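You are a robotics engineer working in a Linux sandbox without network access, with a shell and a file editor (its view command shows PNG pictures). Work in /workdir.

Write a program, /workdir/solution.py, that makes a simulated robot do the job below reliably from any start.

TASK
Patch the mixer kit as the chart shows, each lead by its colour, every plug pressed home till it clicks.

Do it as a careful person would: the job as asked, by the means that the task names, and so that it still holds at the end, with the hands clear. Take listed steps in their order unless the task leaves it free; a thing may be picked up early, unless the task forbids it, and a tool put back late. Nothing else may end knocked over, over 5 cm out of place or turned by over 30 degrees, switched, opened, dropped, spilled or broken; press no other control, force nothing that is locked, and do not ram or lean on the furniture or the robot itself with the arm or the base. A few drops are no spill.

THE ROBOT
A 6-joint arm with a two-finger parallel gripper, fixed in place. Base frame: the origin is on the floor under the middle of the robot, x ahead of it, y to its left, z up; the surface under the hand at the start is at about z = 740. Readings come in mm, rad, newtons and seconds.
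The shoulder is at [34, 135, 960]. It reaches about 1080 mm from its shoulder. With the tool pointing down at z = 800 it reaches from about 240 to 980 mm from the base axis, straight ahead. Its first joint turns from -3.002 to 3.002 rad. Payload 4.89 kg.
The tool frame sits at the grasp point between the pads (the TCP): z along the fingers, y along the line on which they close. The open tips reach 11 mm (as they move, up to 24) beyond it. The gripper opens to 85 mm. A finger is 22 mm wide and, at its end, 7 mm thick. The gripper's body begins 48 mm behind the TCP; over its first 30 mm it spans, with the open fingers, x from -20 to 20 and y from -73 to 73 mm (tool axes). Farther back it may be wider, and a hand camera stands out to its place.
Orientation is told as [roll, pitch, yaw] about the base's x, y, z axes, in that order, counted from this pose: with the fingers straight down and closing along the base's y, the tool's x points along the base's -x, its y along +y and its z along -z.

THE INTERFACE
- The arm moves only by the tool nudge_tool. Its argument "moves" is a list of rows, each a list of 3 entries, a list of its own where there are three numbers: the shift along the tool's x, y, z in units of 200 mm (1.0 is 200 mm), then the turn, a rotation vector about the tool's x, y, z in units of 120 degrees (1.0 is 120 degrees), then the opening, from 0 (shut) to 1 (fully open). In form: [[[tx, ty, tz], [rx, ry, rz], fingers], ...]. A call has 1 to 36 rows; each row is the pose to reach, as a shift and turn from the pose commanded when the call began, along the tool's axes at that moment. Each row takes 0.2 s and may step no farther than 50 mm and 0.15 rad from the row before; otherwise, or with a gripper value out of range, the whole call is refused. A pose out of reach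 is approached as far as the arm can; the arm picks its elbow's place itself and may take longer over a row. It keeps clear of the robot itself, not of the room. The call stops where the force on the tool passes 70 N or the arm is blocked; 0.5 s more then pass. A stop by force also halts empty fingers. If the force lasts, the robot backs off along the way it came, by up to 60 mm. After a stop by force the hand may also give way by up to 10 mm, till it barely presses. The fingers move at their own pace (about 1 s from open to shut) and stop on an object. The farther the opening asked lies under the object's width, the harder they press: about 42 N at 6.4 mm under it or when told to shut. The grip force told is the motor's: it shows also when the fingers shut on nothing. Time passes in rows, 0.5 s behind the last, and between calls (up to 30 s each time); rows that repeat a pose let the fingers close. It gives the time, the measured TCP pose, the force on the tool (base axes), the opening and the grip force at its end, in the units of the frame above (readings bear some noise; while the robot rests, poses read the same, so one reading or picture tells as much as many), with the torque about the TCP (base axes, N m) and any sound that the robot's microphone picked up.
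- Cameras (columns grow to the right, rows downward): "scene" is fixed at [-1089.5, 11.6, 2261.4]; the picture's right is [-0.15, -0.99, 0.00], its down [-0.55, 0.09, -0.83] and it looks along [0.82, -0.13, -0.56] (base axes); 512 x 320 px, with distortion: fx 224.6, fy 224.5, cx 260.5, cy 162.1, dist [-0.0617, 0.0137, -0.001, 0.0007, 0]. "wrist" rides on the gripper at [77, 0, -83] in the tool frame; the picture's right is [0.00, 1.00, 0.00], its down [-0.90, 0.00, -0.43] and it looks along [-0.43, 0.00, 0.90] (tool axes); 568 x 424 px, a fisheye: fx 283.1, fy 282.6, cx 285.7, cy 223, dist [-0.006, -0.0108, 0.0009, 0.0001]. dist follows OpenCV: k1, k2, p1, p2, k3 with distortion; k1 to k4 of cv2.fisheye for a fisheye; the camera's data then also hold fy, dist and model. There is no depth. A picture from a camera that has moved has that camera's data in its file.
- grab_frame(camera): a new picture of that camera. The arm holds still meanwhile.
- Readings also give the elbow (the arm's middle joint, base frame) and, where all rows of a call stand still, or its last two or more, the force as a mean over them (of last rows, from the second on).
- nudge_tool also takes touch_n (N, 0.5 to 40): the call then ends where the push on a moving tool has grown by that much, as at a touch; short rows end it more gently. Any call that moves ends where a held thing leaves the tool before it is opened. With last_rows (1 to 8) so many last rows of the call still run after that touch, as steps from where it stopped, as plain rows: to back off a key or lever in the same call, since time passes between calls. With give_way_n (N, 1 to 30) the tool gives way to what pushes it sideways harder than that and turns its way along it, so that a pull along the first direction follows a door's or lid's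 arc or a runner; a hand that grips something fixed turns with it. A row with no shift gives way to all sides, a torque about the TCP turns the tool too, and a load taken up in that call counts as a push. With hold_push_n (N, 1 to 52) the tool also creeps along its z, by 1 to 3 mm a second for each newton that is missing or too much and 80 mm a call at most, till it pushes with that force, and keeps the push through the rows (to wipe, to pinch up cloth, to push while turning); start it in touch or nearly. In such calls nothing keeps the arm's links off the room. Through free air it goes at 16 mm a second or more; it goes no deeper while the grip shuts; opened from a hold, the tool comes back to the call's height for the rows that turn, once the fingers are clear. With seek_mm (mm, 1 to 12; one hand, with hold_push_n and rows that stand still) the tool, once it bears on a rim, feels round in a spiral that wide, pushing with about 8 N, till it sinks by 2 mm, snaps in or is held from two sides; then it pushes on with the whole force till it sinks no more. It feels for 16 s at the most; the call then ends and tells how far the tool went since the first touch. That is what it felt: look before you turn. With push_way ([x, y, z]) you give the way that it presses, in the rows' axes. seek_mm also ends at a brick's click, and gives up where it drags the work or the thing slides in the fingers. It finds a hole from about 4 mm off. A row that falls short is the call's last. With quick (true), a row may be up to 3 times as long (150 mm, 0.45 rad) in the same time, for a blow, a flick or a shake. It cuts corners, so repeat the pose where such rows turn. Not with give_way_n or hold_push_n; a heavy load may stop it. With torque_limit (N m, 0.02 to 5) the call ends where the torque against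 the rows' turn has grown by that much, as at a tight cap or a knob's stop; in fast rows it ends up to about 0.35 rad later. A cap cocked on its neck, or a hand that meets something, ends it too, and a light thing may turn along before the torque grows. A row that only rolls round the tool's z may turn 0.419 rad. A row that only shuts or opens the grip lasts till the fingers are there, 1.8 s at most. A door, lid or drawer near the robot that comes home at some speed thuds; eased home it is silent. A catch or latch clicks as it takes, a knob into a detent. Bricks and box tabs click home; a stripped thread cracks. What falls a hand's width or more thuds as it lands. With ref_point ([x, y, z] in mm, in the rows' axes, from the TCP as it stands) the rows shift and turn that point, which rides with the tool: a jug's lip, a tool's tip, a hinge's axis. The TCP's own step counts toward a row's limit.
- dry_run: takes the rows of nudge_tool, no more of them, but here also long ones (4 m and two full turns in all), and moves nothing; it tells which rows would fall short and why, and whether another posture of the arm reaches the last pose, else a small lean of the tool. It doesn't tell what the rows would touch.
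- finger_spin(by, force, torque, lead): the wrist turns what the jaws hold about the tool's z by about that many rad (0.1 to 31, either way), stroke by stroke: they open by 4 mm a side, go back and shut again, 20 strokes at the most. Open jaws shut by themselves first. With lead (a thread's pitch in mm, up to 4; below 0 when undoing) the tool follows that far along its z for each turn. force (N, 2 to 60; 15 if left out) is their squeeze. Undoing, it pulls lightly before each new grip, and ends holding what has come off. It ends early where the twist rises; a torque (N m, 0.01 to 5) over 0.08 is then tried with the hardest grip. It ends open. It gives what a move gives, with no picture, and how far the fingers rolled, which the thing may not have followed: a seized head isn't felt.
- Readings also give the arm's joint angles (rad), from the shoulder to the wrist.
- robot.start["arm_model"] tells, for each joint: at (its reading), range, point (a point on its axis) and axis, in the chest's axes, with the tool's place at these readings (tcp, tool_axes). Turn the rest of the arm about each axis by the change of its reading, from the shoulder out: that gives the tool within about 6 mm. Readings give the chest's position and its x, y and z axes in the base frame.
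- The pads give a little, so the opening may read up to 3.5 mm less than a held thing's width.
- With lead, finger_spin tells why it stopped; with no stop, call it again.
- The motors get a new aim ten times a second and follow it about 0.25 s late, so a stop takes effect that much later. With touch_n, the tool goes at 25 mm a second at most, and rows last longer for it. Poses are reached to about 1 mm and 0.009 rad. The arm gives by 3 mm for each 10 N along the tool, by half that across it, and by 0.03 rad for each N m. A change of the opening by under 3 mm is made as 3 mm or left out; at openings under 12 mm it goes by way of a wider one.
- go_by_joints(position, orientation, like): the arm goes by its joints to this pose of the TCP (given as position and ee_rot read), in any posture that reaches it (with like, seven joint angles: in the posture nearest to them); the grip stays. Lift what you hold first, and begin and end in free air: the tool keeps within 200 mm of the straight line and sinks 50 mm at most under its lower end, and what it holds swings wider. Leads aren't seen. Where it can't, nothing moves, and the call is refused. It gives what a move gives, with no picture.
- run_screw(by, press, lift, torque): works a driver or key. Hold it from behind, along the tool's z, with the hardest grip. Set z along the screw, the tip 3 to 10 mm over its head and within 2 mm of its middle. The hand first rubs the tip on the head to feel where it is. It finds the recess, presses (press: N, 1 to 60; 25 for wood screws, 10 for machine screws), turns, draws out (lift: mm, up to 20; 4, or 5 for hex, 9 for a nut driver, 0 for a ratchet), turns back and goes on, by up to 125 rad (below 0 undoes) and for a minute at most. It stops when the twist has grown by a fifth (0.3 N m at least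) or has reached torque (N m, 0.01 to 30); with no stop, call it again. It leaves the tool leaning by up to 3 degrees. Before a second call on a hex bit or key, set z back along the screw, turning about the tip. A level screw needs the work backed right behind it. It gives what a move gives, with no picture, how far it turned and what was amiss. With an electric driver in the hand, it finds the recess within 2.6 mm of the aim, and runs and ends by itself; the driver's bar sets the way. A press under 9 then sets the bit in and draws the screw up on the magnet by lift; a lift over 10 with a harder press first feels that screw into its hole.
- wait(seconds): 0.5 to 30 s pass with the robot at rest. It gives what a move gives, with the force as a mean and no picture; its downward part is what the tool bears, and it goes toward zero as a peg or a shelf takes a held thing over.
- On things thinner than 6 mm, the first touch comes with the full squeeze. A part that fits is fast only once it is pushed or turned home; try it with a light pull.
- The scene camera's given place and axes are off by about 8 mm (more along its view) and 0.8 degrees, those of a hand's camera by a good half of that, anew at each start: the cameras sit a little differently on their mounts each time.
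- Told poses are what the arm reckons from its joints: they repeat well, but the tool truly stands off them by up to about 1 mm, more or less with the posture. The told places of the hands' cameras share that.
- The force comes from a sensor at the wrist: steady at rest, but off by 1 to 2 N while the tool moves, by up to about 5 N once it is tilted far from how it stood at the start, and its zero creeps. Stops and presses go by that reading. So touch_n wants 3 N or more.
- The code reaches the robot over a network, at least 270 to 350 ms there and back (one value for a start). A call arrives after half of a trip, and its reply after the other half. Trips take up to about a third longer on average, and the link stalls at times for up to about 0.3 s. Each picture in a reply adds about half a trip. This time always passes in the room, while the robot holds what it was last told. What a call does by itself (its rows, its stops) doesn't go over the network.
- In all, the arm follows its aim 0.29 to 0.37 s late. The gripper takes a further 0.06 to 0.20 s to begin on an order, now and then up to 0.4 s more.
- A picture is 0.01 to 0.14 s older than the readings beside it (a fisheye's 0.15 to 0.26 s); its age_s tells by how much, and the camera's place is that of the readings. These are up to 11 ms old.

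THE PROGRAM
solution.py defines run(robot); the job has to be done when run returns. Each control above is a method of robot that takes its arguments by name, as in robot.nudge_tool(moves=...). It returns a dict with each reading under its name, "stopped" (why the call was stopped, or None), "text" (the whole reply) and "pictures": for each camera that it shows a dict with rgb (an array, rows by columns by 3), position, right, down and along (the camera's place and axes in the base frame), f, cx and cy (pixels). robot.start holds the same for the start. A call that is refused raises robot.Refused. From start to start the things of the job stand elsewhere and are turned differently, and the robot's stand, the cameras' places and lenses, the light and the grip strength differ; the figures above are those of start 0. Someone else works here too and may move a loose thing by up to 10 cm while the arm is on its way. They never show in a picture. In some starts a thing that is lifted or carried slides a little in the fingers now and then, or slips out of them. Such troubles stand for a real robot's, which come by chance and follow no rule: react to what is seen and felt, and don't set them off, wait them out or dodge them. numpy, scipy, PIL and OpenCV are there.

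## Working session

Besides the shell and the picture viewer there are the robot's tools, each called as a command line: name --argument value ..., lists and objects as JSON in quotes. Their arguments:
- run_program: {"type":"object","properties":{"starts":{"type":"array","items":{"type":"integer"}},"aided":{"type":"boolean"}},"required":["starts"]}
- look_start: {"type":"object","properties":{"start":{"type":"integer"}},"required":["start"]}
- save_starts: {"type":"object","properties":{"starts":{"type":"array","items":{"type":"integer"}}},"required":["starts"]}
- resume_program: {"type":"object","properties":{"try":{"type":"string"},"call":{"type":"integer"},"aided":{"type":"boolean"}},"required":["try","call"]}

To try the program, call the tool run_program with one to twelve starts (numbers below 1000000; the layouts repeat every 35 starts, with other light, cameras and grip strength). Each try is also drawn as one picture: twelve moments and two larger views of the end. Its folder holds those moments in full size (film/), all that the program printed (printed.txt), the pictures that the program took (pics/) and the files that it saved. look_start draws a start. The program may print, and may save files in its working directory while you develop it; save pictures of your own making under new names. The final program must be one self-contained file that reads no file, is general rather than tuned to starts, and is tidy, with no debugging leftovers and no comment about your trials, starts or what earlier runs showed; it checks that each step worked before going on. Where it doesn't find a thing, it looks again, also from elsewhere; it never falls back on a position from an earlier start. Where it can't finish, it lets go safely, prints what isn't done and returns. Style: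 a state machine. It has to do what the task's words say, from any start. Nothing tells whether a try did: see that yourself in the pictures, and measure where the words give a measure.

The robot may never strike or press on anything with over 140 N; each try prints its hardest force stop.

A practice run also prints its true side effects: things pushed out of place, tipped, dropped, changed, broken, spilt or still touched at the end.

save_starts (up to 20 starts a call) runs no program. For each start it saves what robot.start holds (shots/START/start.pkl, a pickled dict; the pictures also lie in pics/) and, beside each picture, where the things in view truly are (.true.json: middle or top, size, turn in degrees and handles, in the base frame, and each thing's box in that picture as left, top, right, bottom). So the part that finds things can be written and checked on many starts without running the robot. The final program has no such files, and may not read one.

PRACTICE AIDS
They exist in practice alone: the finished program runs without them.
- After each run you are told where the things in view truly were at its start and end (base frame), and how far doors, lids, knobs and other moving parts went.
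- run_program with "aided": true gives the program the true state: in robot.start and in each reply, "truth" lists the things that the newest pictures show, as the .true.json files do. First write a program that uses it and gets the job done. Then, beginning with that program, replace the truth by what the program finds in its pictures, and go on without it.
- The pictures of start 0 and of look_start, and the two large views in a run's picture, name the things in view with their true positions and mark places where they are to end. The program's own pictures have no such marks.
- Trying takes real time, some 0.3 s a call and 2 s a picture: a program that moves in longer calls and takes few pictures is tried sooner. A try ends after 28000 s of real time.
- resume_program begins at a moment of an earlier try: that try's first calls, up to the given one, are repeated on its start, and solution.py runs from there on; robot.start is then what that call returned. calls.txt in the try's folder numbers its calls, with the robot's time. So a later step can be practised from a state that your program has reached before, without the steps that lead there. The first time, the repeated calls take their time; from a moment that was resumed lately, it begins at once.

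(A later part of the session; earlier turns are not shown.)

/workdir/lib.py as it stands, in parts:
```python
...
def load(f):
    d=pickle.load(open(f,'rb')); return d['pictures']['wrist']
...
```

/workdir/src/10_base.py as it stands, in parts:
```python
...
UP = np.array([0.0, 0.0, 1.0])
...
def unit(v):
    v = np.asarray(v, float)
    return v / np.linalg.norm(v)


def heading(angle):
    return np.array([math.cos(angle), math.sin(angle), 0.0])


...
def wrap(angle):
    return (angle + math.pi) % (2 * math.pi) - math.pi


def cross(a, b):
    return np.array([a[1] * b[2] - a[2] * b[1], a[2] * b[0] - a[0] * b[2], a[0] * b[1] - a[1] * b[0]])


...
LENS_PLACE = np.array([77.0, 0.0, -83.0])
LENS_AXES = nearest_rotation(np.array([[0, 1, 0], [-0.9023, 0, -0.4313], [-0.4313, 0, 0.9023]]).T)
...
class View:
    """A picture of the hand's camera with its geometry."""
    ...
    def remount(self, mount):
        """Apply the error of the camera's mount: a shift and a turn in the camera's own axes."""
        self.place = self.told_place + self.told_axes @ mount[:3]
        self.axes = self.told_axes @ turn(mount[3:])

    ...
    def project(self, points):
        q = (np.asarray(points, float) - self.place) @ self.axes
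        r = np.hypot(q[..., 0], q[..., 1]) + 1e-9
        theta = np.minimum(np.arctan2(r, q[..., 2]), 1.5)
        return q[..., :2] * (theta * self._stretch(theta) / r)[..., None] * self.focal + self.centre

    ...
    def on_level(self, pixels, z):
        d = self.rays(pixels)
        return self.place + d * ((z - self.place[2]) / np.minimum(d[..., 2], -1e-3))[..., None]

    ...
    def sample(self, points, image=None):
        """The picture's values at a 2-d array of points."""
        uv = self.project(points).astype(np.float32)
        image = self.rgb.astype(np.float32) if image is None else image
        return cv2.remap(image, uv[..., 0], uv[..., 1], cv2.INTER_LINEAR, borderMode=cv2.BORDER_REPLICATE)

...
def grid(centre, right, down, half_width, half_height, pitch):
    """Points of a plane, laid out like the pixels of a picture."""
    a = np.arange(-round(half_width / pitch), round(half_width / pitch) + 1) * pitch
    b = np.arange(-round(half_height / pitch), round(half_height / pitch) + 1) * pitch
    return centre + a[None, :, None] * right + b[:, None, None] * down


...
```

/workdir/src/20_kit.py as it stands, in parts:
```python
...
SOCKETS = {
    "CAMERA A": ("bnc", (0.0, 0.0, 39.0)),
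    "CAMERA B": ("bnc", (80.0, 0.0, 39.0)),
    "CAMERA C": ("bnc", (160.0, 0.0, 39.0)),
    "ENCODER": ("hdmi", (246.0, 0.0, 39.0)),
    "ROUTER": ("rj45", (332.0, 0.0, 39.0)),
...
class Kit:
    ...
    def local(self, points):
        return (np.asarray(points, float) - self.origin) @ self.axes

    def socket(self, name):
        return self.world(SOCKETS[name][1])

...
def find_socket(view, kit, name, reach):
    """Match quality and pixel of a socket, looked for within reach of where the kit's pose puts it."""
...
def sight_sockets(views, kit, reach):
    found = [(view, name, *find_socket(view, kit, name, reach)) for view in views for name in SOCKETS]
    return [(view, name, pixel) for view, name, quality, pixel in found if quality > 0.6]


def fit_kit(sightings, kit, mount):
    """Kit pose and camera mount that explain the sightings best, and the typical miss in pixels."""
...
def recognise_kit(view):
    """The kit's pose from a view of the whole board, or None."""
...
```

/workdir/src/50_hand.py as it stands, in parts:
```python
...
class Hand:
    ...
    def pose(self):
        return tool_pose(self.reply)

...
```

run_program --starts '[0,1,2,3,4,8,11,15,18,20,30,31]' --aided true

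```text
start 0: the program ran to its end; ended at 30 s after 18 calls; force stops 0; side effects: none; picture: runs/009_start0/film.png
truly, at the start (base frame, mm): red lead middle [237.0, 703.0, 745.0]; red plug middle [338.0, 632.0, 747.0], turned -116.0 degrees; red plug middle [356.0, 697.0, 747.0], turned -105.0 degrees; yellow lead middle [329.0, 778.0, 743.0]; yellow plug middle [420.0, 702.0, 747.0], turned -119.0 degrees; yellow plug middle [442.0, 740.0, 747.0], turned -119.0 degrees; blue lead middle [226.0, 679.0, 746.0]; blue plug middle [244.0, 569.0, 748.0], turned 2.0 degrees; blue plug middle [288.0, 579.0, 747.0], turned 36.0 degrees; black lead middle [968.0, 210.0, 743.0]; black plug middle [863.0, 265.0, 746.0], turned 52.0 degrees; black plug middle [891.0, 299.0, 746.0], turned 52.0 degrees; green lead middle [869.0, 142.0, 743.0]; green plug middle [750.0, 162.0, 746.0], turned 70.0 degrees; green plug middle [765.0, 203.0, 746.0], turned 70.0 degrees
truly, at the end (base frame, mm): red lead middle [237.0, 703.0, 745.0]; red plug middle [338.0, 632.0, 747.0], turned -116.0 degrees; red plug middle [356.0, 697.0, 747.0], turned -105.0 degrees; yellow lead middle [329.0, 778.0, 743.0]; yellow plug middle [420.0, 702.0, 747.0], turned -119.0 degrees; yellow plug middle [442.0, 740.0, 747.0], turned -119.0 degrees; blue lead middle [226.0, 679.0, 746.0]; blue plug middle [244.0, 569.0, 748.0], turned 2.0 degrees; blue plug middle [288.0, 579.0, 747.0], turned 36.0 degrees; black lead middle [968.0, 210.0, 743.0]; black plug middle [863.0, 265.0, 746.0], turned 52.0 degrees; black plug middle [891.0, 299.0, 746.0], turned 52.0 degrees; green lead middle [869.0, 142.0, 743.0]; green plug middle [750.0, 162.0, 746.0], turned 70.0 degrees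; green plug middle [765.0, 203.0, 746.0], turned 70.0 degrees
[412.95538231 494.87862418 740.           5.49580036] (440.1581726074219, 234.59825134277344) [ 101.54578357 -599.30860866  220.        ]

start 1: the program ran to its end; ended at 32 s after 18 calls; force stops 0; side effects: none; picture: runs/009_start1/film.png
truly, at the start (base frame, mm): red lead middle [233.0, 756.0, 743.0]; red plug middle [314.0, 670.0, 747.0], turned -126.0 degrees; red plug middle [340.0, 705.0, 747.0], turned -126.0 degrees; yellow lead middle [401.0, 861.0, 743.0]; yellow plug middle [454.0, 755.0, 747.0], turned -142.0 degrees; blue lead middle [199.0, 511.0, 743.0]; blue plug middle [287.0, 433.0, 747.0], turned -121.0 degrees; blue plug middle [310.0, 470.0, 747.0], turned -121.0 degrees; black plug middle [841.0, 308.0, 746.0], turned 61.0 degrees
truly, at the end (base frame, mm): red lead middle [233.0, 756.0, 743.0]; red plug middle [314.0, 670.0, 747.0], turned -126.0 degrees; red plug middle [340.0, 705.0, 747.0], turned -126.0 degrees; yellow lead middle [401.0, 861.0, 743.0]; yellow plug middle [454.0, 755.0, 747.0], turned -142.0 degrees; yellow plug middle [489.0, 782.0, 747.0], turned -142.0 degrees; blue lead middle [199.0, 511.0, 743.0]; blue plug middle [287.0, 433.0, 747.0], turned -121.0 degrees; blue plug middle [310.0, 470.0, 747.0], turned -121.0 degrees; black lead middle [954.0, 272.0, 743.0]; black plug middle [841.0, 308.0, 746.0], turned 61.0 degrees; black plug middle [862.0, 347.0, 746.0], turned 61.0 degrees; green lead middle [711.0, 78.0, 743.0]; green plug middle [603.0, 133.0, 746.0], turned 52.0 degrees; green plug middle [630.0, 168.0, 746.0], turned 52.0 degrees
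[387.07875309 525.75681624 740.           5.50798359] (452.2252502441406, 241.484619140625) [ 134.33048591 -604.44690511  220.        ]

start 2: the program ran to its end; ended at 32 s after 18 calls; force stops 0; side effects: none; picture: runs/009_start2/film.png
truly, at the start (base frame, mm): red lead middle [109.0, 790.0, 743.0]; red plug middle [221.0, 752.0, 747.0], turned -120.0 degrees; yellow lead middle [248.0, 873.0, 743.0]; blue lead middle [72.0, 689.0, 743.0]; blue plug middle [164.0, 615.0, 747.0], turned -118.0 degrees
truly, at the end (base frame, mm): red lead middle [109.0, 790.0, 743.0]; red plug middle [199.0, 713.0, 747.0], turned -120.0 degrees; red plug middle [221.0, 752.0, 747.0], turned -120.0 degrees; yellow lead middle [248.0, 873.0, 743.0]; yellow plug middle [344.0, 802.0, 747.0], turned -115.0 degrees; yellow plug middle [363.0, 842.0, 747.0], turned -116.0 degrees; blue lead middle [72.0, 689.0, 743.0]; blue plug middle [164.0, 615.0, 747.0], turned -118.0 degrees; blue plug middle [185.0, 654.0, 747.0], turned -118.0 degrees; black lead middle [809.0, 258.0, 743.0]; black plug middle [713.0, 327.0, 746.0], turned 43.0 degrees; black plug middle [745.0, 358.0, 746.0], turned 43.0 degrees; green lead middle [748.0, 212.0, 743.0]; green plug middle [640.0, 265.0, 746.0], turned 54.0 degrees; green plug middle [666.0, 300.0, 746.0], turned 54.0 degrees
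[272.22078343 566.61601632 740.           5.49248765] (442.9329833984375, 236.112060546875) [ 253.51027955 -549.38502804  220.        ]

start 3: the program ran to its end; ended at 32 s after 18 calls; force stops 0; side effects: none; picture: runs/009_start3/film.png
truly, at the start (base frame, mm): red lead middle [226.0, 806.0, 743.0]; red plug middle [314.0, 727.0, 747.0], turned -121.0 degrees; red plug middle [337.0, 765.0, 747.0], turned -121.0 degrees; yellow lead middle [309.0, 857.0, 743.0]; yellow plug middle [412.0, 797.0, 747.0], turned -109.0 degrees; yellow plug middle [426.0, 838.0, 747.0], turned -109.0 degrees; blue lead middle [187.0, 590.0, 743.0]; blue plug middle [265.0, 500.0, 747.0], turned -129.0 degrees; blue plug middle [292.0, 534.0, 747.0], turned -129.0 degrees; black lead middle [801.0, 256.0, 749.0]; black plug middle [758.0, 364.0, 748.0], turned 7.0 degrees; black plug middle [806.0, 377.0, 746.0], turned 9.0 degrees; green lead middle [864.0, 195.0, 743.0]; green plug middle [749.0, 243.0, 746.0], turned 60.0 degrees; green plug middle [774.0, 264.0, 746.0], turned 67.0 degrees
truly, at the end (base frame, mm): red lead middle [226.0, 806.0, 743.0]; red plug middle [314.0, 727.0, 747.0], turned -121.0 degrees; red plug middle [337.0, 765.0, 747.0], turned -121.0 degrees; yellow lead middle [309.0, 857.0, 743.0]; yellow plug middle [412.0, 797.0, 747.0], turned -109.0 degrees; yellow plug middle [426.0, 838.0, 747.0], turned -109.0 degrees; blue lead middle [187.0, 590.0, 743.0]; blue plug middle [265.0, 500.0, 747.0], turned -129.0 degrees; blue plug middle [292.0, 534.0, 747.0], turned -129.0 degrees; black lead middle [801.0, 256.0, 749.0]; black plug middle [758.0, 364.0, 748.0], turned 7.0 degrees; black plug middle [806.0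, 377.0, 746.0], turned 9.0 degrees; green lead middle [864.0, 195.0, 743.0]; green plug middle [749.0, 243.0, 746.0], turned 60.0 degrees; green plug middle [774.0, 264.0, 746.0], turned 67.0 degrees
[379.36745541 600.89776279 740.           5.50386048] (444.6651306152344, 236.2575225830078) [ 195.11626419 -651.92279938  220.        ]

start 4: the program ran to its end; ended at 30 s after 18 calls; force stops 0; side effects: none; picture: runs/009_start4/film.png
truly, at the start (base frame, mm): red lead middle [228.0, 800.0, 743.0]; red plug middle [317.0, 725.0, 747.0], turned -121.0 degrees; red plug middle [328.0, 739.0, 747.0], turned -129.0 degrees; yellow lead middle [289.0, 887.0, 743.0]; yellow plug middle [371.0, 801.0, 747.0], turned -126.0 degrees; yellow plug middle [397.0, 837.0, 747.0], turned -126.0 degrees; blue lead middle [174.0, 734.0, 743.0]; blue plug middle [222.0, 626.0, 747.0], turned -146.0 degrees; blue plug middle [258.0, 651.0, 747.0], turned -144.0 degrees; black lead middle [838.0, 220.0, 743.0]; black plug middle [764.0, 313.0, 746.0], turned 28.0 degrees; black plug middle [803.0, 334.0, 746.0], turned 28.0 degrees
truly, at the end (base frame, mm): red lead middle [228.0, 800.0, 743.0]; red plug middle [317.0, 725.0, 747.0], turned -121.0 degrees; red plug middle [328.0, 739.0, 747.0], turned -129.0 degrees; yellow lead middle [289.0, 887.0, 743.0]; yellow plug middle [371.0, 801.0, 747.0], turned -126.0 degrees; yellow plug middle [397.0, 837.0, 747.0], turned -126.0 degrees; blue lead middle [174.0, 734.0, 743.0]; blue plug middle [222.0, 626.0, 747.0], turned -146.0 degrees; blue plug middle [258.0, 651.0, 747.0], turned -144.0 degrees; black lead middle [838.0, 220.0, 743.0]; black plug middle [764.0, 313.0, 746.0], turned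 28.0 degrees; black plug middle [803.0, 334.0, 746.0], turned 28.0 degrees; green lead middle [731.0, 163.0, 743.0]; green plug middle [636.0, 236.0, 746.0], turned 42.0 degrees; green plug middle [668.0, 266.0, 746.0], turned 42.0 degrees
[383.79992938 599.60048471 740.           5.50024398] (455.41168212890625, 242.17799377441406) [ 193.41568502 -653.41985608  220.        ]

start 8: the program ran to its end; ended at 32 s after 18 calls; force stops 0; side effects: none; picture: runs/009_start8/film.png
truly, at the start (base frame, mm): red lead middle [222.0, 768.0, 745.0]; yellow lead middle [263.0, 843.0, 743.0]; blue lead middle [176.0, 763.0, 743.0]; black lead middle [837.0, 220.0, 743.0]; black plug middle [751.0, 302.0, 746.0], turned 36.0 degrees; black plug middle [787.0, 328.0, 746.0], turned 36.0 degrees; green lead middle [649.0, 89.0, 743.0]; green plug middle [592.0, 195.0, 746.0], turned 18.0 degrees; green plug middle [633.0, 209.0, 746.0], turned 18.0 degrees
truly, at the end (base frame, mm): red lead middle [222.0, 768.0, 745.0]; red plug middle [306.0, 684.0, 747.0], turned -125.0 degrees; red plug middle [330.0, 721.0, 747.0], turned -124.0 degrees; yellow lead middle [263.0, 843.0, 743.0]; yellow plug middle [369.0, 789.0, 747.0], turned -106.0 degrees; yellow plug middle [382.0, 831.0, 747.0], turned -106.0 degrees; blue lead middle [176.0, 763.0, 743.0]; blue plug middle [185.0, 645.0, 747.0], turned -164.0 degrees; blue plug middle [227.0, 657.0, 747.0], turned -165.0 degrees; black lead middle [837.0, 220.0, 743.0]; black plug middle [751.0, 302.0, 746.0], turned 36.0 degrees; black plug middle [787.0, 328.0, 746.0], turned 36.0 degrees; green lead middle [649.0, 89.0, 743.0]; green plug middle [592.0, 195.0, 746.0], turned 18.0 degrees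; green plug middle [633.0, 209.0, 746.0], turned 18.0 degrees; patch chart middle [740.0, 602.0, 873.0], turned -47.0 degrees
[342.70843151 565.06772275 740.           5.49460447] (448.56988525390625, 239.348876953125) [ 201.56506915 -598.82978503  220.        ]

start 11: the program ran to its end; ended at 34 s after 18 calls; force stops 0; side effects: none; picture: runs/009_start11/film.png
truly, at the start (base frame, mm): red lead middle [300.0, 827.0, 743.0]; red plug middle [325.0, 711.0, 747.0], turned -157.0 degrees; red plug middle [365.0, 728.0, 747.0], turned -157.0 degrees; yellow lead middle [412.0, 885.0, 743.0]; yellow plug middle [480.0, 788.0, 747.0], turned -134.0 degrees; yellow plug middle [511.0, 820.0, 747.0], turned -134.0 degrees; blue lead middle [166.0, 620.0, 743.0]; blue plug middle [270.0, 562.0, 747.0], turned -109.0 degrees; blue plug middle [284.0, 604.0, 747.0], turned -109.0 degrees; black lead middle [862.0, 211.0, 744.0]; black plug middle [804.0, 314.0, 746.0], turned 21.0 degrees; black plug middle [846.0, 329.0, 746.0], turned 19.0 degrees; green lead middle [839.0, 141.0, 744.0]; green plug middle [737.0, 207.0, 746.0], turned 49.0 degrees; green plug middle [768.0, 237.0, 747.0], turned 47.0 degrees
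truly, at the end (base frame, mm): red lead middle [300.0, 827.0, 743.0]; red plug middle [325.0, 711.0, 747.0], turned -157.0 degrees; red plug middle [365.0, 728.0, 747.0], turned -157.0 degrees; yellow lead middle [412.0, 885.0, 743.0]; yellow plug middle [480.0, 788.0, 747.0], turned -134.0 degrees; yellow plug middle [511.0, 820.0, 747.0], turned -134.0 degrees; blue lead middle [166.0, 620.0, 743.0]; blue plug middle [270.0, 562.0, 747.0], turned -109.0 degrees; blue plug middle [284.0, 604.0, 747.0], turned -109.0 degrees; black lead middle [862.0, 211.0, 744.0]; black plug middle [804.0, 314.0, 746.0], turned 21.0 degrees; black plug middle [846.0, 329.0, 746.0], turned 19.0 degrees; green lead middle [839.0, 141.0, 744.0]; green plug middle [737.0, 207.0, 746.0], turned 49.0 degrees; green plug middle [768.0, 237.0, 747.0], turned 47.0 degrees; patch chart middle [789.0, 649.0, 873.0], turned -51.0 degrees
[415.97401099 570.39148498 740.           5.49145428] (464.77001953125, 247.6647186279297) [ 155.76125675 -654.06603148  220.        ]

start 15: the program ran to its end; ended at 30 s after 18 calls; force stops 0; side effects: none; picture: runs/009_start15/film.png
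truly, at the start (base frame, mm): red lead middle [270.0, 669.0, 743.0]; red plug middle [330.0, 567.0, 747.0], turned -139.0 degrees; red plug middle [363.0, 596.0, 747.0], turned -139.0 degrees; yellow lead middle [524.0, 732.0, 743.0]; yellow plug middle [581.0, 627.0, 747.0], turned -141.0 degrees; yellow plug middle [615.0, 654.0, 747.0], turned -141.0 degrees; blue lead middle [185.0, 450.0, 743.0]; blue plug middle [256.0, 356.0, 747.0], turned -133.0 degrees; blue plug middle [286.0, 388.0, 747.0], turned -133.0 degrees; black lead middle [850.0, 68.0, 743.0]; black plug middle [801.0, 176.0, 746.0], turned 14.0 degrees; black plug middle [844.0, 186.0, 746.0], turned 14.0 degrees
truly, at the end (base frame, mm): red lead middle [270.0, 669.0, 743.0]; red plug middle [330.0, 567.0, 747.0], turned -139.0 degrees; red plug middle [363.0, 596.0, 747.0], turned -139.0 degrees; yellow lead middle [524.0, 732.0, 743.0]; yellow plug middle [581.0, 627.0, 747.0], turned -141.0 degrees; yellow plug middle [615.0, 654.0, 747.0], turned -141.0 degrees; blue lead middle [185.0, 450.0, 743.0]; blue plug middle [256.0, 356.0, 747.0], turned -133.0 degrees; blue plug middle [286.0, 388.0, 747.0], turned -133.0 degrees; black lead middle [850.0, 68.0, 743.0]; black plug middle [801.0, 176.0, 746.0], turned 14.0 degrees; black plug middle [844.0, 186.0, 746.0], turned 14.0 degrees; green lead middle [787.0, 0.0, 743.0]; green plug middle [688.0, 68.0, 746.0], turned 45.0 degrees; green plug middle [719.0, 99.0, 746.0], turned 45.0 degrees; patch chart middle [839.0, 494.0, 873.0], turned -35.0 degrees
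[423.83677817 425.2302027  740.           5.4994941 ] (447.6033935546875, 237.66212463378906) [  42.45924167 -558.02790184  220.        ]

start 18: the program ran to its end; ended at 32 s after 18 calls; force stops 0; side effects: none; picture: runs/009_start18/film.png
truly, at the start (base frame, mm): red lead middle [222.0, 902.0, 743.0]; red plug middle [255.0, 790.0, 747.0], turned -152.0 degrees; red plug middle [295.0, 807.0, 747.0], turned -152.0 degrees; yellow lead middle [255.0, 937.0, 745.0]; yellow plug middle [349.0, 852.0, 747.0], turned -124.0 degrees; yellow plug middle [368.0, 916.0, 747.0], turned -119.0 degrees; blue lead middle [158.0, 769.0, 743.0]; blue plug middle [225.0, 671.0, 747.0], turned -135.0 degrees; blue plug middle [256.0, 702.0, 747.0], turned -135.0 degrees; black lead middle [878.0, 320.0, 743.0]; black plug middle [777.0, 383.0, 746.0], turned 47.0 degrees; black plug middle [807.0, 415.0, 746.0], turned 47.0 degrees; green lead middle [780.0, 224.0, 743.0]; green plug middle [679.0, 289.0, 746.0], turned 47.0 degrees; green plug middle [709.0, 321.0, 746.0], turned 47.0 degrees
truly, at the end (base frame, mm): red lead middle [222.0, 902.0, 743.0]; red plug middle [255.0, 790.0, 747.0], turned -152.0 degrees; red plug middle [295.0, 807.0, 747.0], turned -152.0 degrees; yellow lead middle [255.0, 937.0, 745.0]; yellow plug middle [349.0, 852.0, 747.0], turned -124.0 degrees; yellow plug middle [368.0, 916.0, 747.0], turned -119.0 degrees; blue lead middle [158.0, 769.0, 743.0]; blue plug middle [225.0, 671.0, 747.0], turned -135.0 degrees; blue plug middle [256.0, 702.0, 747.0], turned -135.0 degrees; black lead middle [878.0, 320.0, 743.0]; black plug middle [777.0, 383.0, 746.0], turned 47.0 degrees; black plug middle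 [807.0, 415.0, 746.0], turned 47.0 degrees; green lead middle [780.0, 224.0, 743.0]; green plug middle [679.0, 289.0, 746.0], turned 47.0 degrees; green plug middle [709.0, 321.0, 746.0], turned 47.0 degrees
[345.86143674 631.86650024 740.           5.50181644] (450.46746826171875, 240.08543395996094) [ 242.04580994 -649.91219486  220.        ]

start 20: the program ran to its end; ended at 32 s after 18 calls; force stops 0; side effects: none; picture: runs/009_start20/film.png
truly, at the start (base frame, mm): red lead middle [209.0, 750.0, 743.0]; red plug middle [262.0, 644.0, 747.0], turned -143.0 degrees; red plug middle [297.0, 671.0, 747.0], turned -143.0 degrees; yellow lead middle [310.0, 835.0, 743.0]; yellow plug middle [340.0, 719.0, 747.0], turned -155.0 degrees; yellow plug middle [379.0, 738.0, 747.0], turned -155.0 degrees; blue lead middle [74.0, 589.0, 743.0]; blue plug middle [173.0, 524.0, 747.0], turned -113.0 degrees; blue plug middle [190.0, 565.0, 747.0], turned -113.0 degrees; black lead middle [845.0, 256.0, 743.0]; black plug middle [768.0, 346.0, 746.0], turned 30.0 degrees; black plug middle [806.0, 368.0, 746.0], turned 30.0 degrees; green lead middle [664.0, 74.0, 743.0]; green plug middle [597.0, 174.0, 746.0], turned 23.0 degrees; green plug middle [638.0, 191.0, 746.0], turned 23.0 degrees
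truly, at the end (base frame, mm): red lead middle [209.0, 750.0, 743.0]; red plug middle [262.0, 644.0, 747.0], turned -143.0 degrees; red plug middle [297.0, 671.0, 747.0], turned -143.0 degrees; yellow lead middle [310.0, 835.0, 743.0]; yellow plug middle [340.0, 719.0, 747.0], turned -155.0 degrees; yellow plug middle [379.0, 738.0, 747.0], turned -155.0 degrees; blue lead middle [74.0, 589.0, 743.0]; blue plug middle [173.0, 524.0, 747.0], turned -113.0 degrees; blue plug middle [190.0, 565.0, 747.0], turned -113.0 degrees; black lead middle [845.0, 256.0, 743.0]; black plug middle [768.0, 346.0, 746.0], turned 30.0 degrees; black plug middle [806.0, 368.0, 746.0], turned 30.0 degrees; green lead middle [664.0, 74.0, 743.0]; green plug middle [597.0, 174.0, 746.0], turned 23.0 degrees; green plug middle [638.0, 191.0, 746.0], turned 23.0 degrees
[313.28140739 521.51980104 740.           5.49558691] (451.5874938964844, 240.7110595703125) [ 190.87816477 -547.44853678  220.        ]

start 30: the program ran to its end; ended at 31 s after 18 calls; force stops 0; side effects: none; picture: runs/009_start30/film.png
truly, at the start (base frame, mm): red lead middle [603.0, 361.0, 743.0]; red plug middle [587.0, 244.0, 747.0], turned -177.0 degrees; red plug middle [631.0, 246.0, 747.0], turned -177.0 degrees; yellow lead middle [774.0, 363.0, 743.0]; yellow plug middle [707.0, 265.0, 747.0], turned 157.0 degrees; yellow plug middle [748.0, 247.0, 747.0], turned 156.0 degrees; blue lead middle [513.0, 368.0, 743.0]; blue plug middle [491.0, 251.0, 747.0], turned 180.0 degrees; blue plug middle [535.0, 251.0, 747.0], turned 180.0 degrees; black lead middle [614.0, -473.0, 744.0]; black plug middle [626.0, -356.0, 746.0], turned -13.0 degrees; black plug middle [661.0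, -365.0, 746.0], turned -16.0 degrees; green lead middle [553.0, -518.0, 744.0]; green plug middle [524.0, -396.0, 746.0], turned 7.0 degrees; green plug middle [563.0, -406.0, 747.0], turned 10.0 degrees
truly, at the end (base frame, mm): red lead middle [603.0, 361.0, 743.0]; red plug middle [587.0, 244.0, 747.0], turned -177.0 degrees; red plug middle [631.0, 246.0, 747.0], turned -177.0 degrees; yellow lead middle [774.0, 363.0, 743.0]; yellow plug middle [707.0, 265.0, 747.0], turned 157.0 degrees; yellow plug middle [748.0, 247.0, 747.0], turned 156.0 degrees; blue lead middle [513.0, 368.0, 743.0]; blue plug middle [491.0, 251.0, 747.0], turned 180.0 degrees; blue plug middle [535.0, 251.0, 747.0], turned 180.0 degrees; black lead middle [614.0, -473.0, 744.0]; black plug middle [626.0, -356.0, 746.0], turned -13.0 degrees; black plug middle [661.0, -365.0, 746.0], turned -16.0 degrees; green lead middle [553.0, -518.0, 744.0]; green plug middle [524.0, -396.0, 746.0], turned 7.0 degrees; green plug middle [563.0, -406.0, 747.0], turned 10.0 degrees
[543.42820103 104.03204673 740.           4.70811487] (454.8443908691406, 242.02804565429688) [ 106.09731418 -482.97914263  220.        ]

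start 31: the program ran to its end; ended at 30 s after 18 calls; force stops 0; side effects: none; picture: runs/009_start31/film.png
truly, at the start (base frame, mm): red lead middle [573.0, 338.0, 746.0]; red plug middle [588.0, 229.0, 748.0], turned -1.0 degrees; red plug middle [618.0, 229.0, 747.0], turned 27.0 degrees; yellow lead middle [720.0, 379.0, 743.0]; yellow plug middle [681.0, 266.0, 747.0], turned 172.0 degrees; yellow plug middle [724.0, 260.0, 747.0], turned 171.0 degrees; blue lead middle [547.0, 387.0, 744.0]; blue plug middle [497.0, 279.0, 747.0], turned 164.0 degrees; blue plug middle [522.0, 274.0, 747.0], turned 159.0 degrees; black lead middle [792.0, -454.0, 743.0]; black plug middle [738.0, -349.0, 746.0], turned 16.0 degrees; black plug middle [781.0, -336.0, 746.0], turned 16.0 degrees; green lead middle [484.0, -401.0, 743.0]; green plug middle [400.0, -315.0, 746.0], turned 34.0 degrees; green plug middle [436.0, -290.0, 746.0], turned 34.0 degrees; patch chart middle [886.0, 42.0, 873.0], turned -92.0 degrees
truly, at the end (base frame, mm): red lead middle [573.0, 338.0, 746.0]; red plug middle [588.0, 229.0, 748.0], turned -1.0 degrees; red plug middle [618.0, 229.0, 747.0], turned 27.0 degrees; yellow lead middle [720.0, 379.0, 743.0]; yellow plug middle [681.0, 266.0, 747.0], turned 172.0 degrees; yellow plug middle [724.0, 260.0, 747.0], turned 171.0 degrees; blue lead middle [547.0, 387.0, 744.0]; blue plug middle [497.0, 279.0, 747.0], turned 164.0 degrees; blue plug middle [522.0, 274.0, 747.0], turned 159.0 degrees; black lead middle [792.0, -454.0, 743.0]; black plug middle [738.0, -349.0, 746.0], turned 16.0 degrees; green lead middle [484.0, -401.0, 743.0]; green plug middle [400.0, -315.0, 746.0], turned 34.0 degrees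; green plug middle [436.0, -290.0, 746.0], turned 34.0 degrees
[544.70438553  96.03693407 740.           4.70023525] (457.1843566894531, 243.86756896972656) [ 101.92066487 -483.50140862  220.        ]
```

```bash
cd /workdir
cat > dv.py <<'E'
import pickle,glob,re,sys
for f in sorted(glob.glob('/workdir/src/[1-4]*.py')): exec(compile(open(f).read(),f,'exec'))
np.set_printoptions(precision=2,suppress=True,linewidth=160)
STARTS=[0,1,2,3,4,8,11,15,18,20,30,31]
def survey(s):
    D=dict(pickle.load(open(f'/workdir/runs/009_start{s}/survey.pkl','rb')))
    return {k:View(r['pictures']['wrist']) for k,r in D.items()},D
def calib(V):
    kit=recognise_kit(V['o2'])
    if kit is None: return None
    mount=np.zeros(6); vs=[V[k] for k in ('o2','c1','c2','c3','c4')]
    for reach in (12.,3.):
        S=sight_sockets(vs,kit,reach); kit,mount,miss=fit_kit(S,kit,mount)
        for v in V.values(): v.remount(mount)
    return kit,mount,miss,S
E
cat > t4.py <<'E'
from dv import *
res={n:[] for n in SOCKETS}
for s in STARTS:
    V,D=survey(s)
    c=calib(V)
    if c is None: print(s,'fail'); continue
    kit,mount,miss,S=c
    print(s,kit.pose[:3],round(np.degrees(kit.pose[3]),2),mount[:3],np.degrees(mount[3:]),round(miss,2),len(S),np.array([find_socket(V['o2'],kit,n,3.)[0] for n in SOCKETS]).min().round(2))
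    for n in SOCKETS:
        o=[(v,p) for v,m,p in S if m==n]
        if len(o)>2:
            r=least_squares(lambda x:np.concatenate([v.project(kit.socket(n)+kit.axes@x)-p for v,p in o]),np.zeros(3)); res[n].append(r.x)
for n in res: print(n,np.mean(res[n],0),np.std(res[n],0),len(res[n]))
ims=[]
for s in (0,8,30):
    V,D=survey(s); ims.append(np.hstack([V[k].rgb for k in ('c1','ch','L')]))
cv2.imwrite('v/a.png',np.vstack(ims)[:,:,::-1])
E
python3 t4.py
```

```text
0 [415.41 496.03 738.45] 314.84 [-1.56  0.59 -4.61] [-0.26  0.07  0.15] 0.35 35 0.88
1 [380.92 532.3  739.87] 315.13 [ 4.75 -2.71  0.89] [-0.1   0.38  0.47] 0.2 35 0.9
2 [273.63 566.3  739.95] 315.08 [-0.04  0.36 -5.54] [-0.28  0.03 -0.42] 0.26 34 0.9
3 [381.49 603.25 739.48] 315.16 [-2.37 -0.07 -4.09] [-0.38  0.27  0.23] 0.25 35 0.89
4 [382.02 601.36 739.16] 315.09 [ 1.48 -2.2   3.57] [-0.01  0.1   0.08] 0.28 35 0.9
8 [343.18 566.17 740.28] 315.19 [ 0.88  0.39 -0.93] [-0.12  0.11 -0.31] 0.28 35 0.9
11 [416.82 567.85 740.59] 314.95 [-3.54 -4.29  8.08] [-0.05  0.26 -0.25] 0.24 30 0.89
15 [416.94 425.11 739.21] 315.16 [ 1.82 -5.16 -2.85] [0.07 0.34 0.11] 0.28 35 0.9
18 [343.77 637.07 739.72] 315.03 [ 2.12 -0.15  0.86] [-0.05  0.31  0.15] 0.23 32 0.86
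20 [311.19 530.04 739.35] 314.79 [ 6.71 -0.19  0.99] [-0.52  0.08  0.13] 0.22 35 0.88
30 [545.05 104.59 740.22] 269.91 [-0.58 -0.54  3.14] [-0.15  0.19 -0.11] 0.16 31 0.87
31 [544.04 105.07 740.18] 269.95 [ 5.32 -1.16  4.63] [-0.02  0.69 -0.56] 0.24 30 0.89
CAMERA A [-0.26  0.01  0.14] [0.21 0.04 0.32] 12
CAMERA B [-0.03  0.05  0.34] [0.02 0.03 0.14] 12
CAMERA C [0.02 0.06 0.32] [0.03 0.02 0.11] 12
ENCODER [0.02 0.09 0.26] [0.02 0.04 0.14] 12
ROUTER [-0.24  0.14  0.45] [0.18 0.07 0.26] 12
IN 1 [-0.19  0.13 -0.57] [0.05 0.09 0.19] 12
IN 2 [-0.03  0.25 -0.78] [0.03 0.12 0.26] 8
IN 3 nan nan 0
PROGRAM [ 0.11  0.16 -0.47] [0.04 0.06 0.17] 8
NETWORK [ 0.1   0.06 -0.47] [0.07 0.12 0.3 ] 12
numpy/_core/fromnumeric.py:3860: RuntimeWarning: Mean of empty slice.
  return _methods._mean(a, axis=axis, dtype=dtype,
numpy/_core/_methods.py:144: RuntimeWarning: invalid value encountered in scalar divide
  ret = ret.dtype.type(ret / rcount)
numpy/_core/_methods.py:222: RuntimeWarning: Degrees of freedom <= 0 for slice
  ret = _var(a, axis=axis, dtype=dtype, out=out, ddof=ddof,
numpy/_core/_methods.py:180: RuntimeWarning: invalid value encountered in divide
  arrmean = um.true_divide(arrmean, div, out=arrmean,
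numpy/_core/_methods.py:214: RuntimeWarning: invalid value encountered in scalar divide
  ret = ret.dtype.type(ret / rcount)
```

View /workdir/v/a.png

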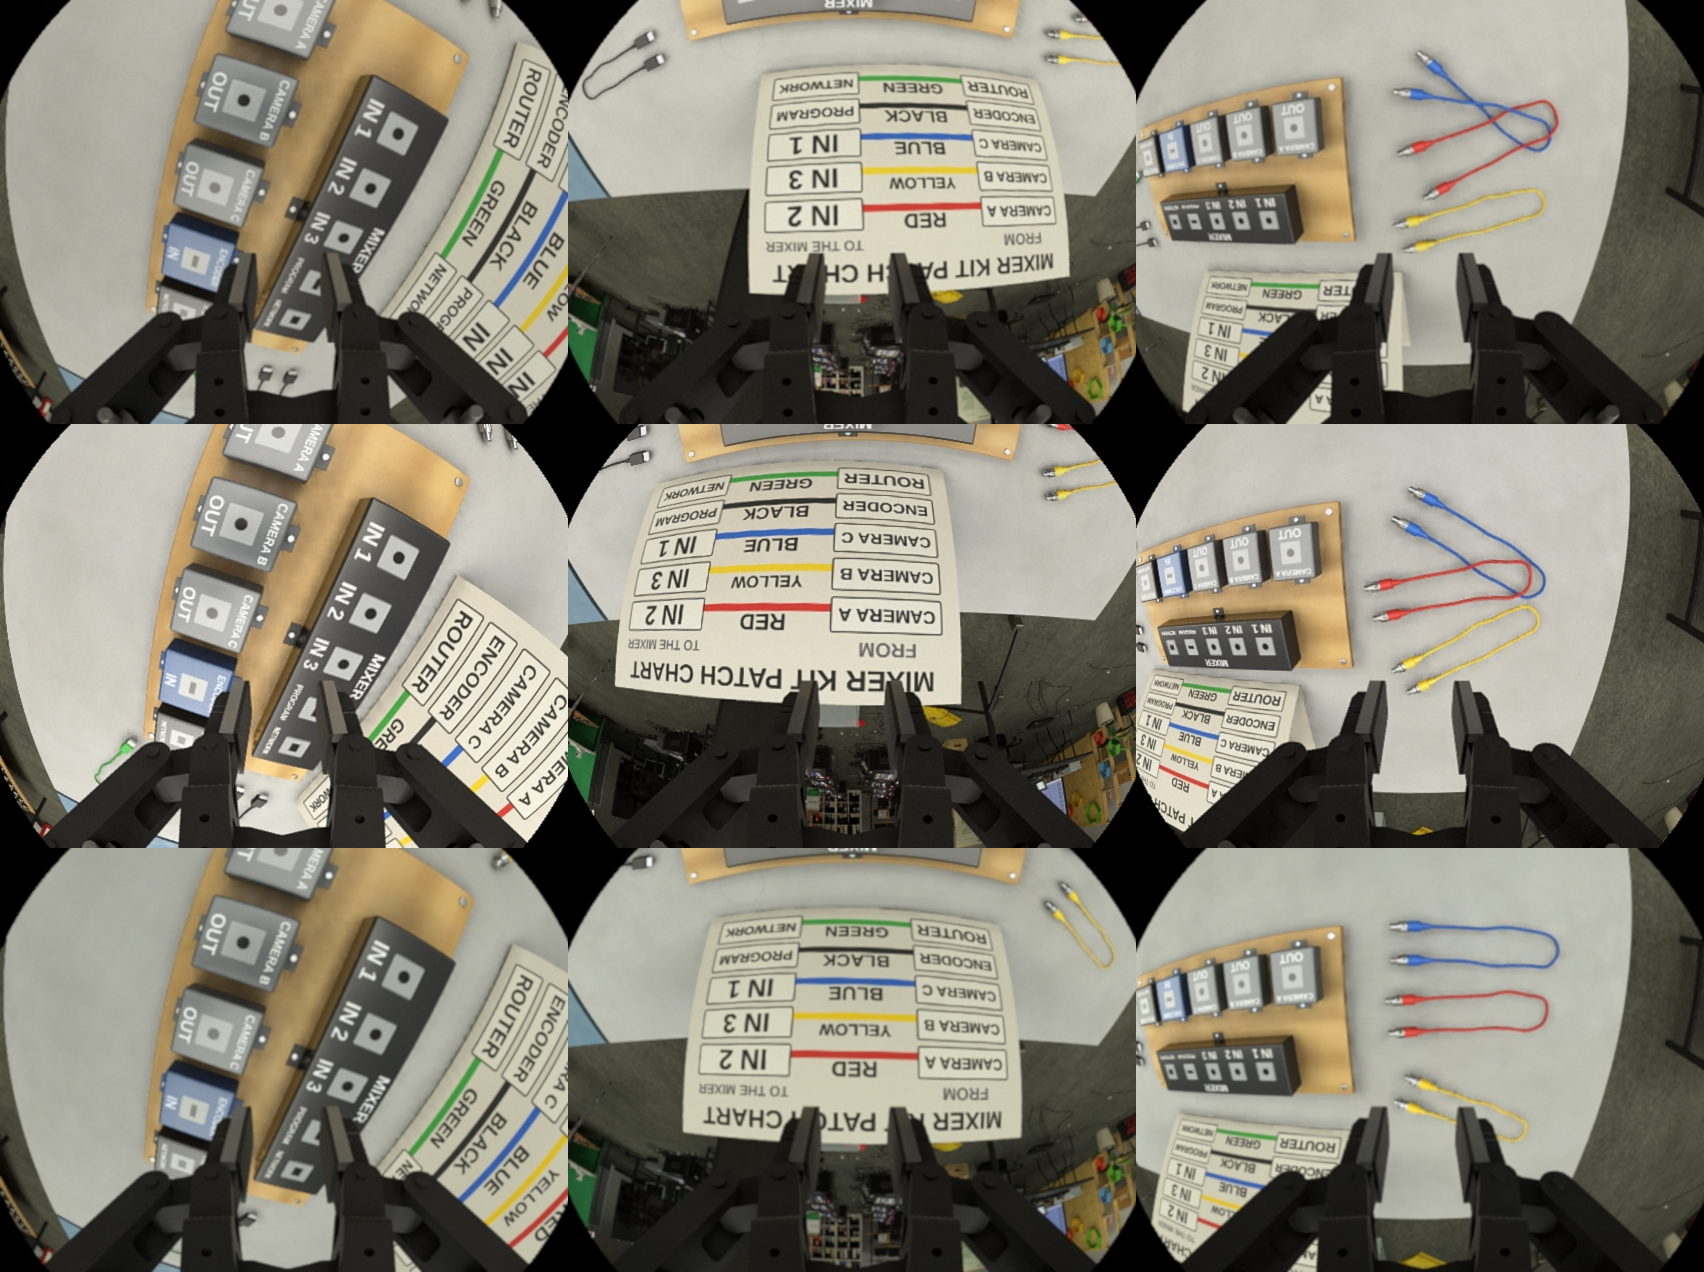

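```bash
cd /workdir; sed -i 's/, 39.0))/, 40.0))/' src/20_kit.py; cat > t5.py <<'E'
from dv import *
V,D=survey(8); kit,mount,_,_=calib(V)
v=V['ch']
b=v.on_level(np.array([(92,56),(367,43)]),740.); t=v.on_level(np.array([(48,262),(393,280)]),1005.)
print(kit.local(b),kit.local(t),np.linalg.norm(b[0]-b[1]),np.linalg.norm(t[0]-t[1]))
ch=[t for t in D['ch']['truth'] if 'chart' in t['name']][0]; print(ch)
c=np.array(ch['centre']); e=heading(np.radians(ch['yaw'])); n=np.cross(UP,e)
print((b-c)@np.c_[e,n,UP],(t-c)@np.c_[e,n,UP])
s=unit(t.mean(0)-b.mean(0)); e=unit(b[0]-b[1]); print(np.degrees(np.arccos(s[2])),np.linalg.norm(t.mean(0)-b.mean(0)))
im=v.sample(grid(b.mean(0)+s*150,e,-s,220,160,0.5)).astype(np.uint8)
for k in range(0,881,40): cv2.line(im,(k,0),(k,8 if (k-440)%200 else 20),(255,0,255),1)
for k in range(20,641,40): cv2.line(im,(0,k),(8 if (k-620)%200 else 20,k),(255,0,255),1)
# hand outline
V,D=survey(31); kit,mount,_,_=calib(V)
r=pickle.load(open('runs/005_start31/y1.pkl','rb')); w=View(r['pictures']['wrist'],mount)
Rt=w.told_axes@LENS_AXES.T; p=w.told_place-Rt@LENS_PLACE
h=w.sample(grid(p+Rt@[11,0,-25],Rt[:,1],-Rt[:,2],80,64,0.2)); h=(255*(h/255)**0.6).astype(np.uint8)
for k in range(0,801,50): cv2.line(h,(k,0),(k,640),(255,0,255) if k!=400 else (255,0,0),1)
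for k in range(45,641,50): cv2.line(h,(0,k),(800,k),(255,0,255) if k!=195 else (255,0,0),1)
cv2.imwrite('v/a.png',np.hstack([im,h])[:,:,::-1])
for s in STARTS:
    V,D=survey(s); kit,mount,_,_=calib(V); ch=[t for t in D['ch']['truth'] if 'chart' in t['name']][0]
    print(s,kit.table.round(1),kit.local(ch['centre'])[:2],round(np.degrees(wrap(np.radians(ch['yaw'])-kit.pose[3]))))
E
python3 t5.py
```

```text
[[453.71 195.71   0.24]
 [ 49.21 214.06   0.24]] [[463.35 349.54 265.24]
 [ 45.17 366.9  265.24]] 404.9207294483603 418.5395490924241
{'name': 'patch chart', 'centre': [740.0, 602.0, 873.0], 'size': [420.0, 193.0, 265.0], 'yaw': -47.0, 'tilt': 0, 'foot_top_z': [740.0, 1005.0]}
[[ 201.5  -101.73 -133.  ]
 [-203.4   -98.71 -133.  ]] [[ 205.31   52.36  132.  ]
 [-213.22   53.86  132.  ]]
30.058857860202284 306.17739519395826
0 737.9 [ 78.56 344.11] 3
1 739.3 [176.27 338.76] 6
2 739.4 [140.21 322.89] 2
3 738.9 [144.91 361.  ] -5
4 738.6 [101.73 318.33] 4
8 739.8 [256.2 305. ] -2
11 739.7 [205.61 320.6 ] -6
15 738.7 [250.49 346.45] 10
18 738.9 [127.64 346.43] 0
20 738.8 [127.89 351.61] -8
30 739.4 [160.12 344.1 ] -1
31 739.3 [ 62.75 341.9 ] -2
```

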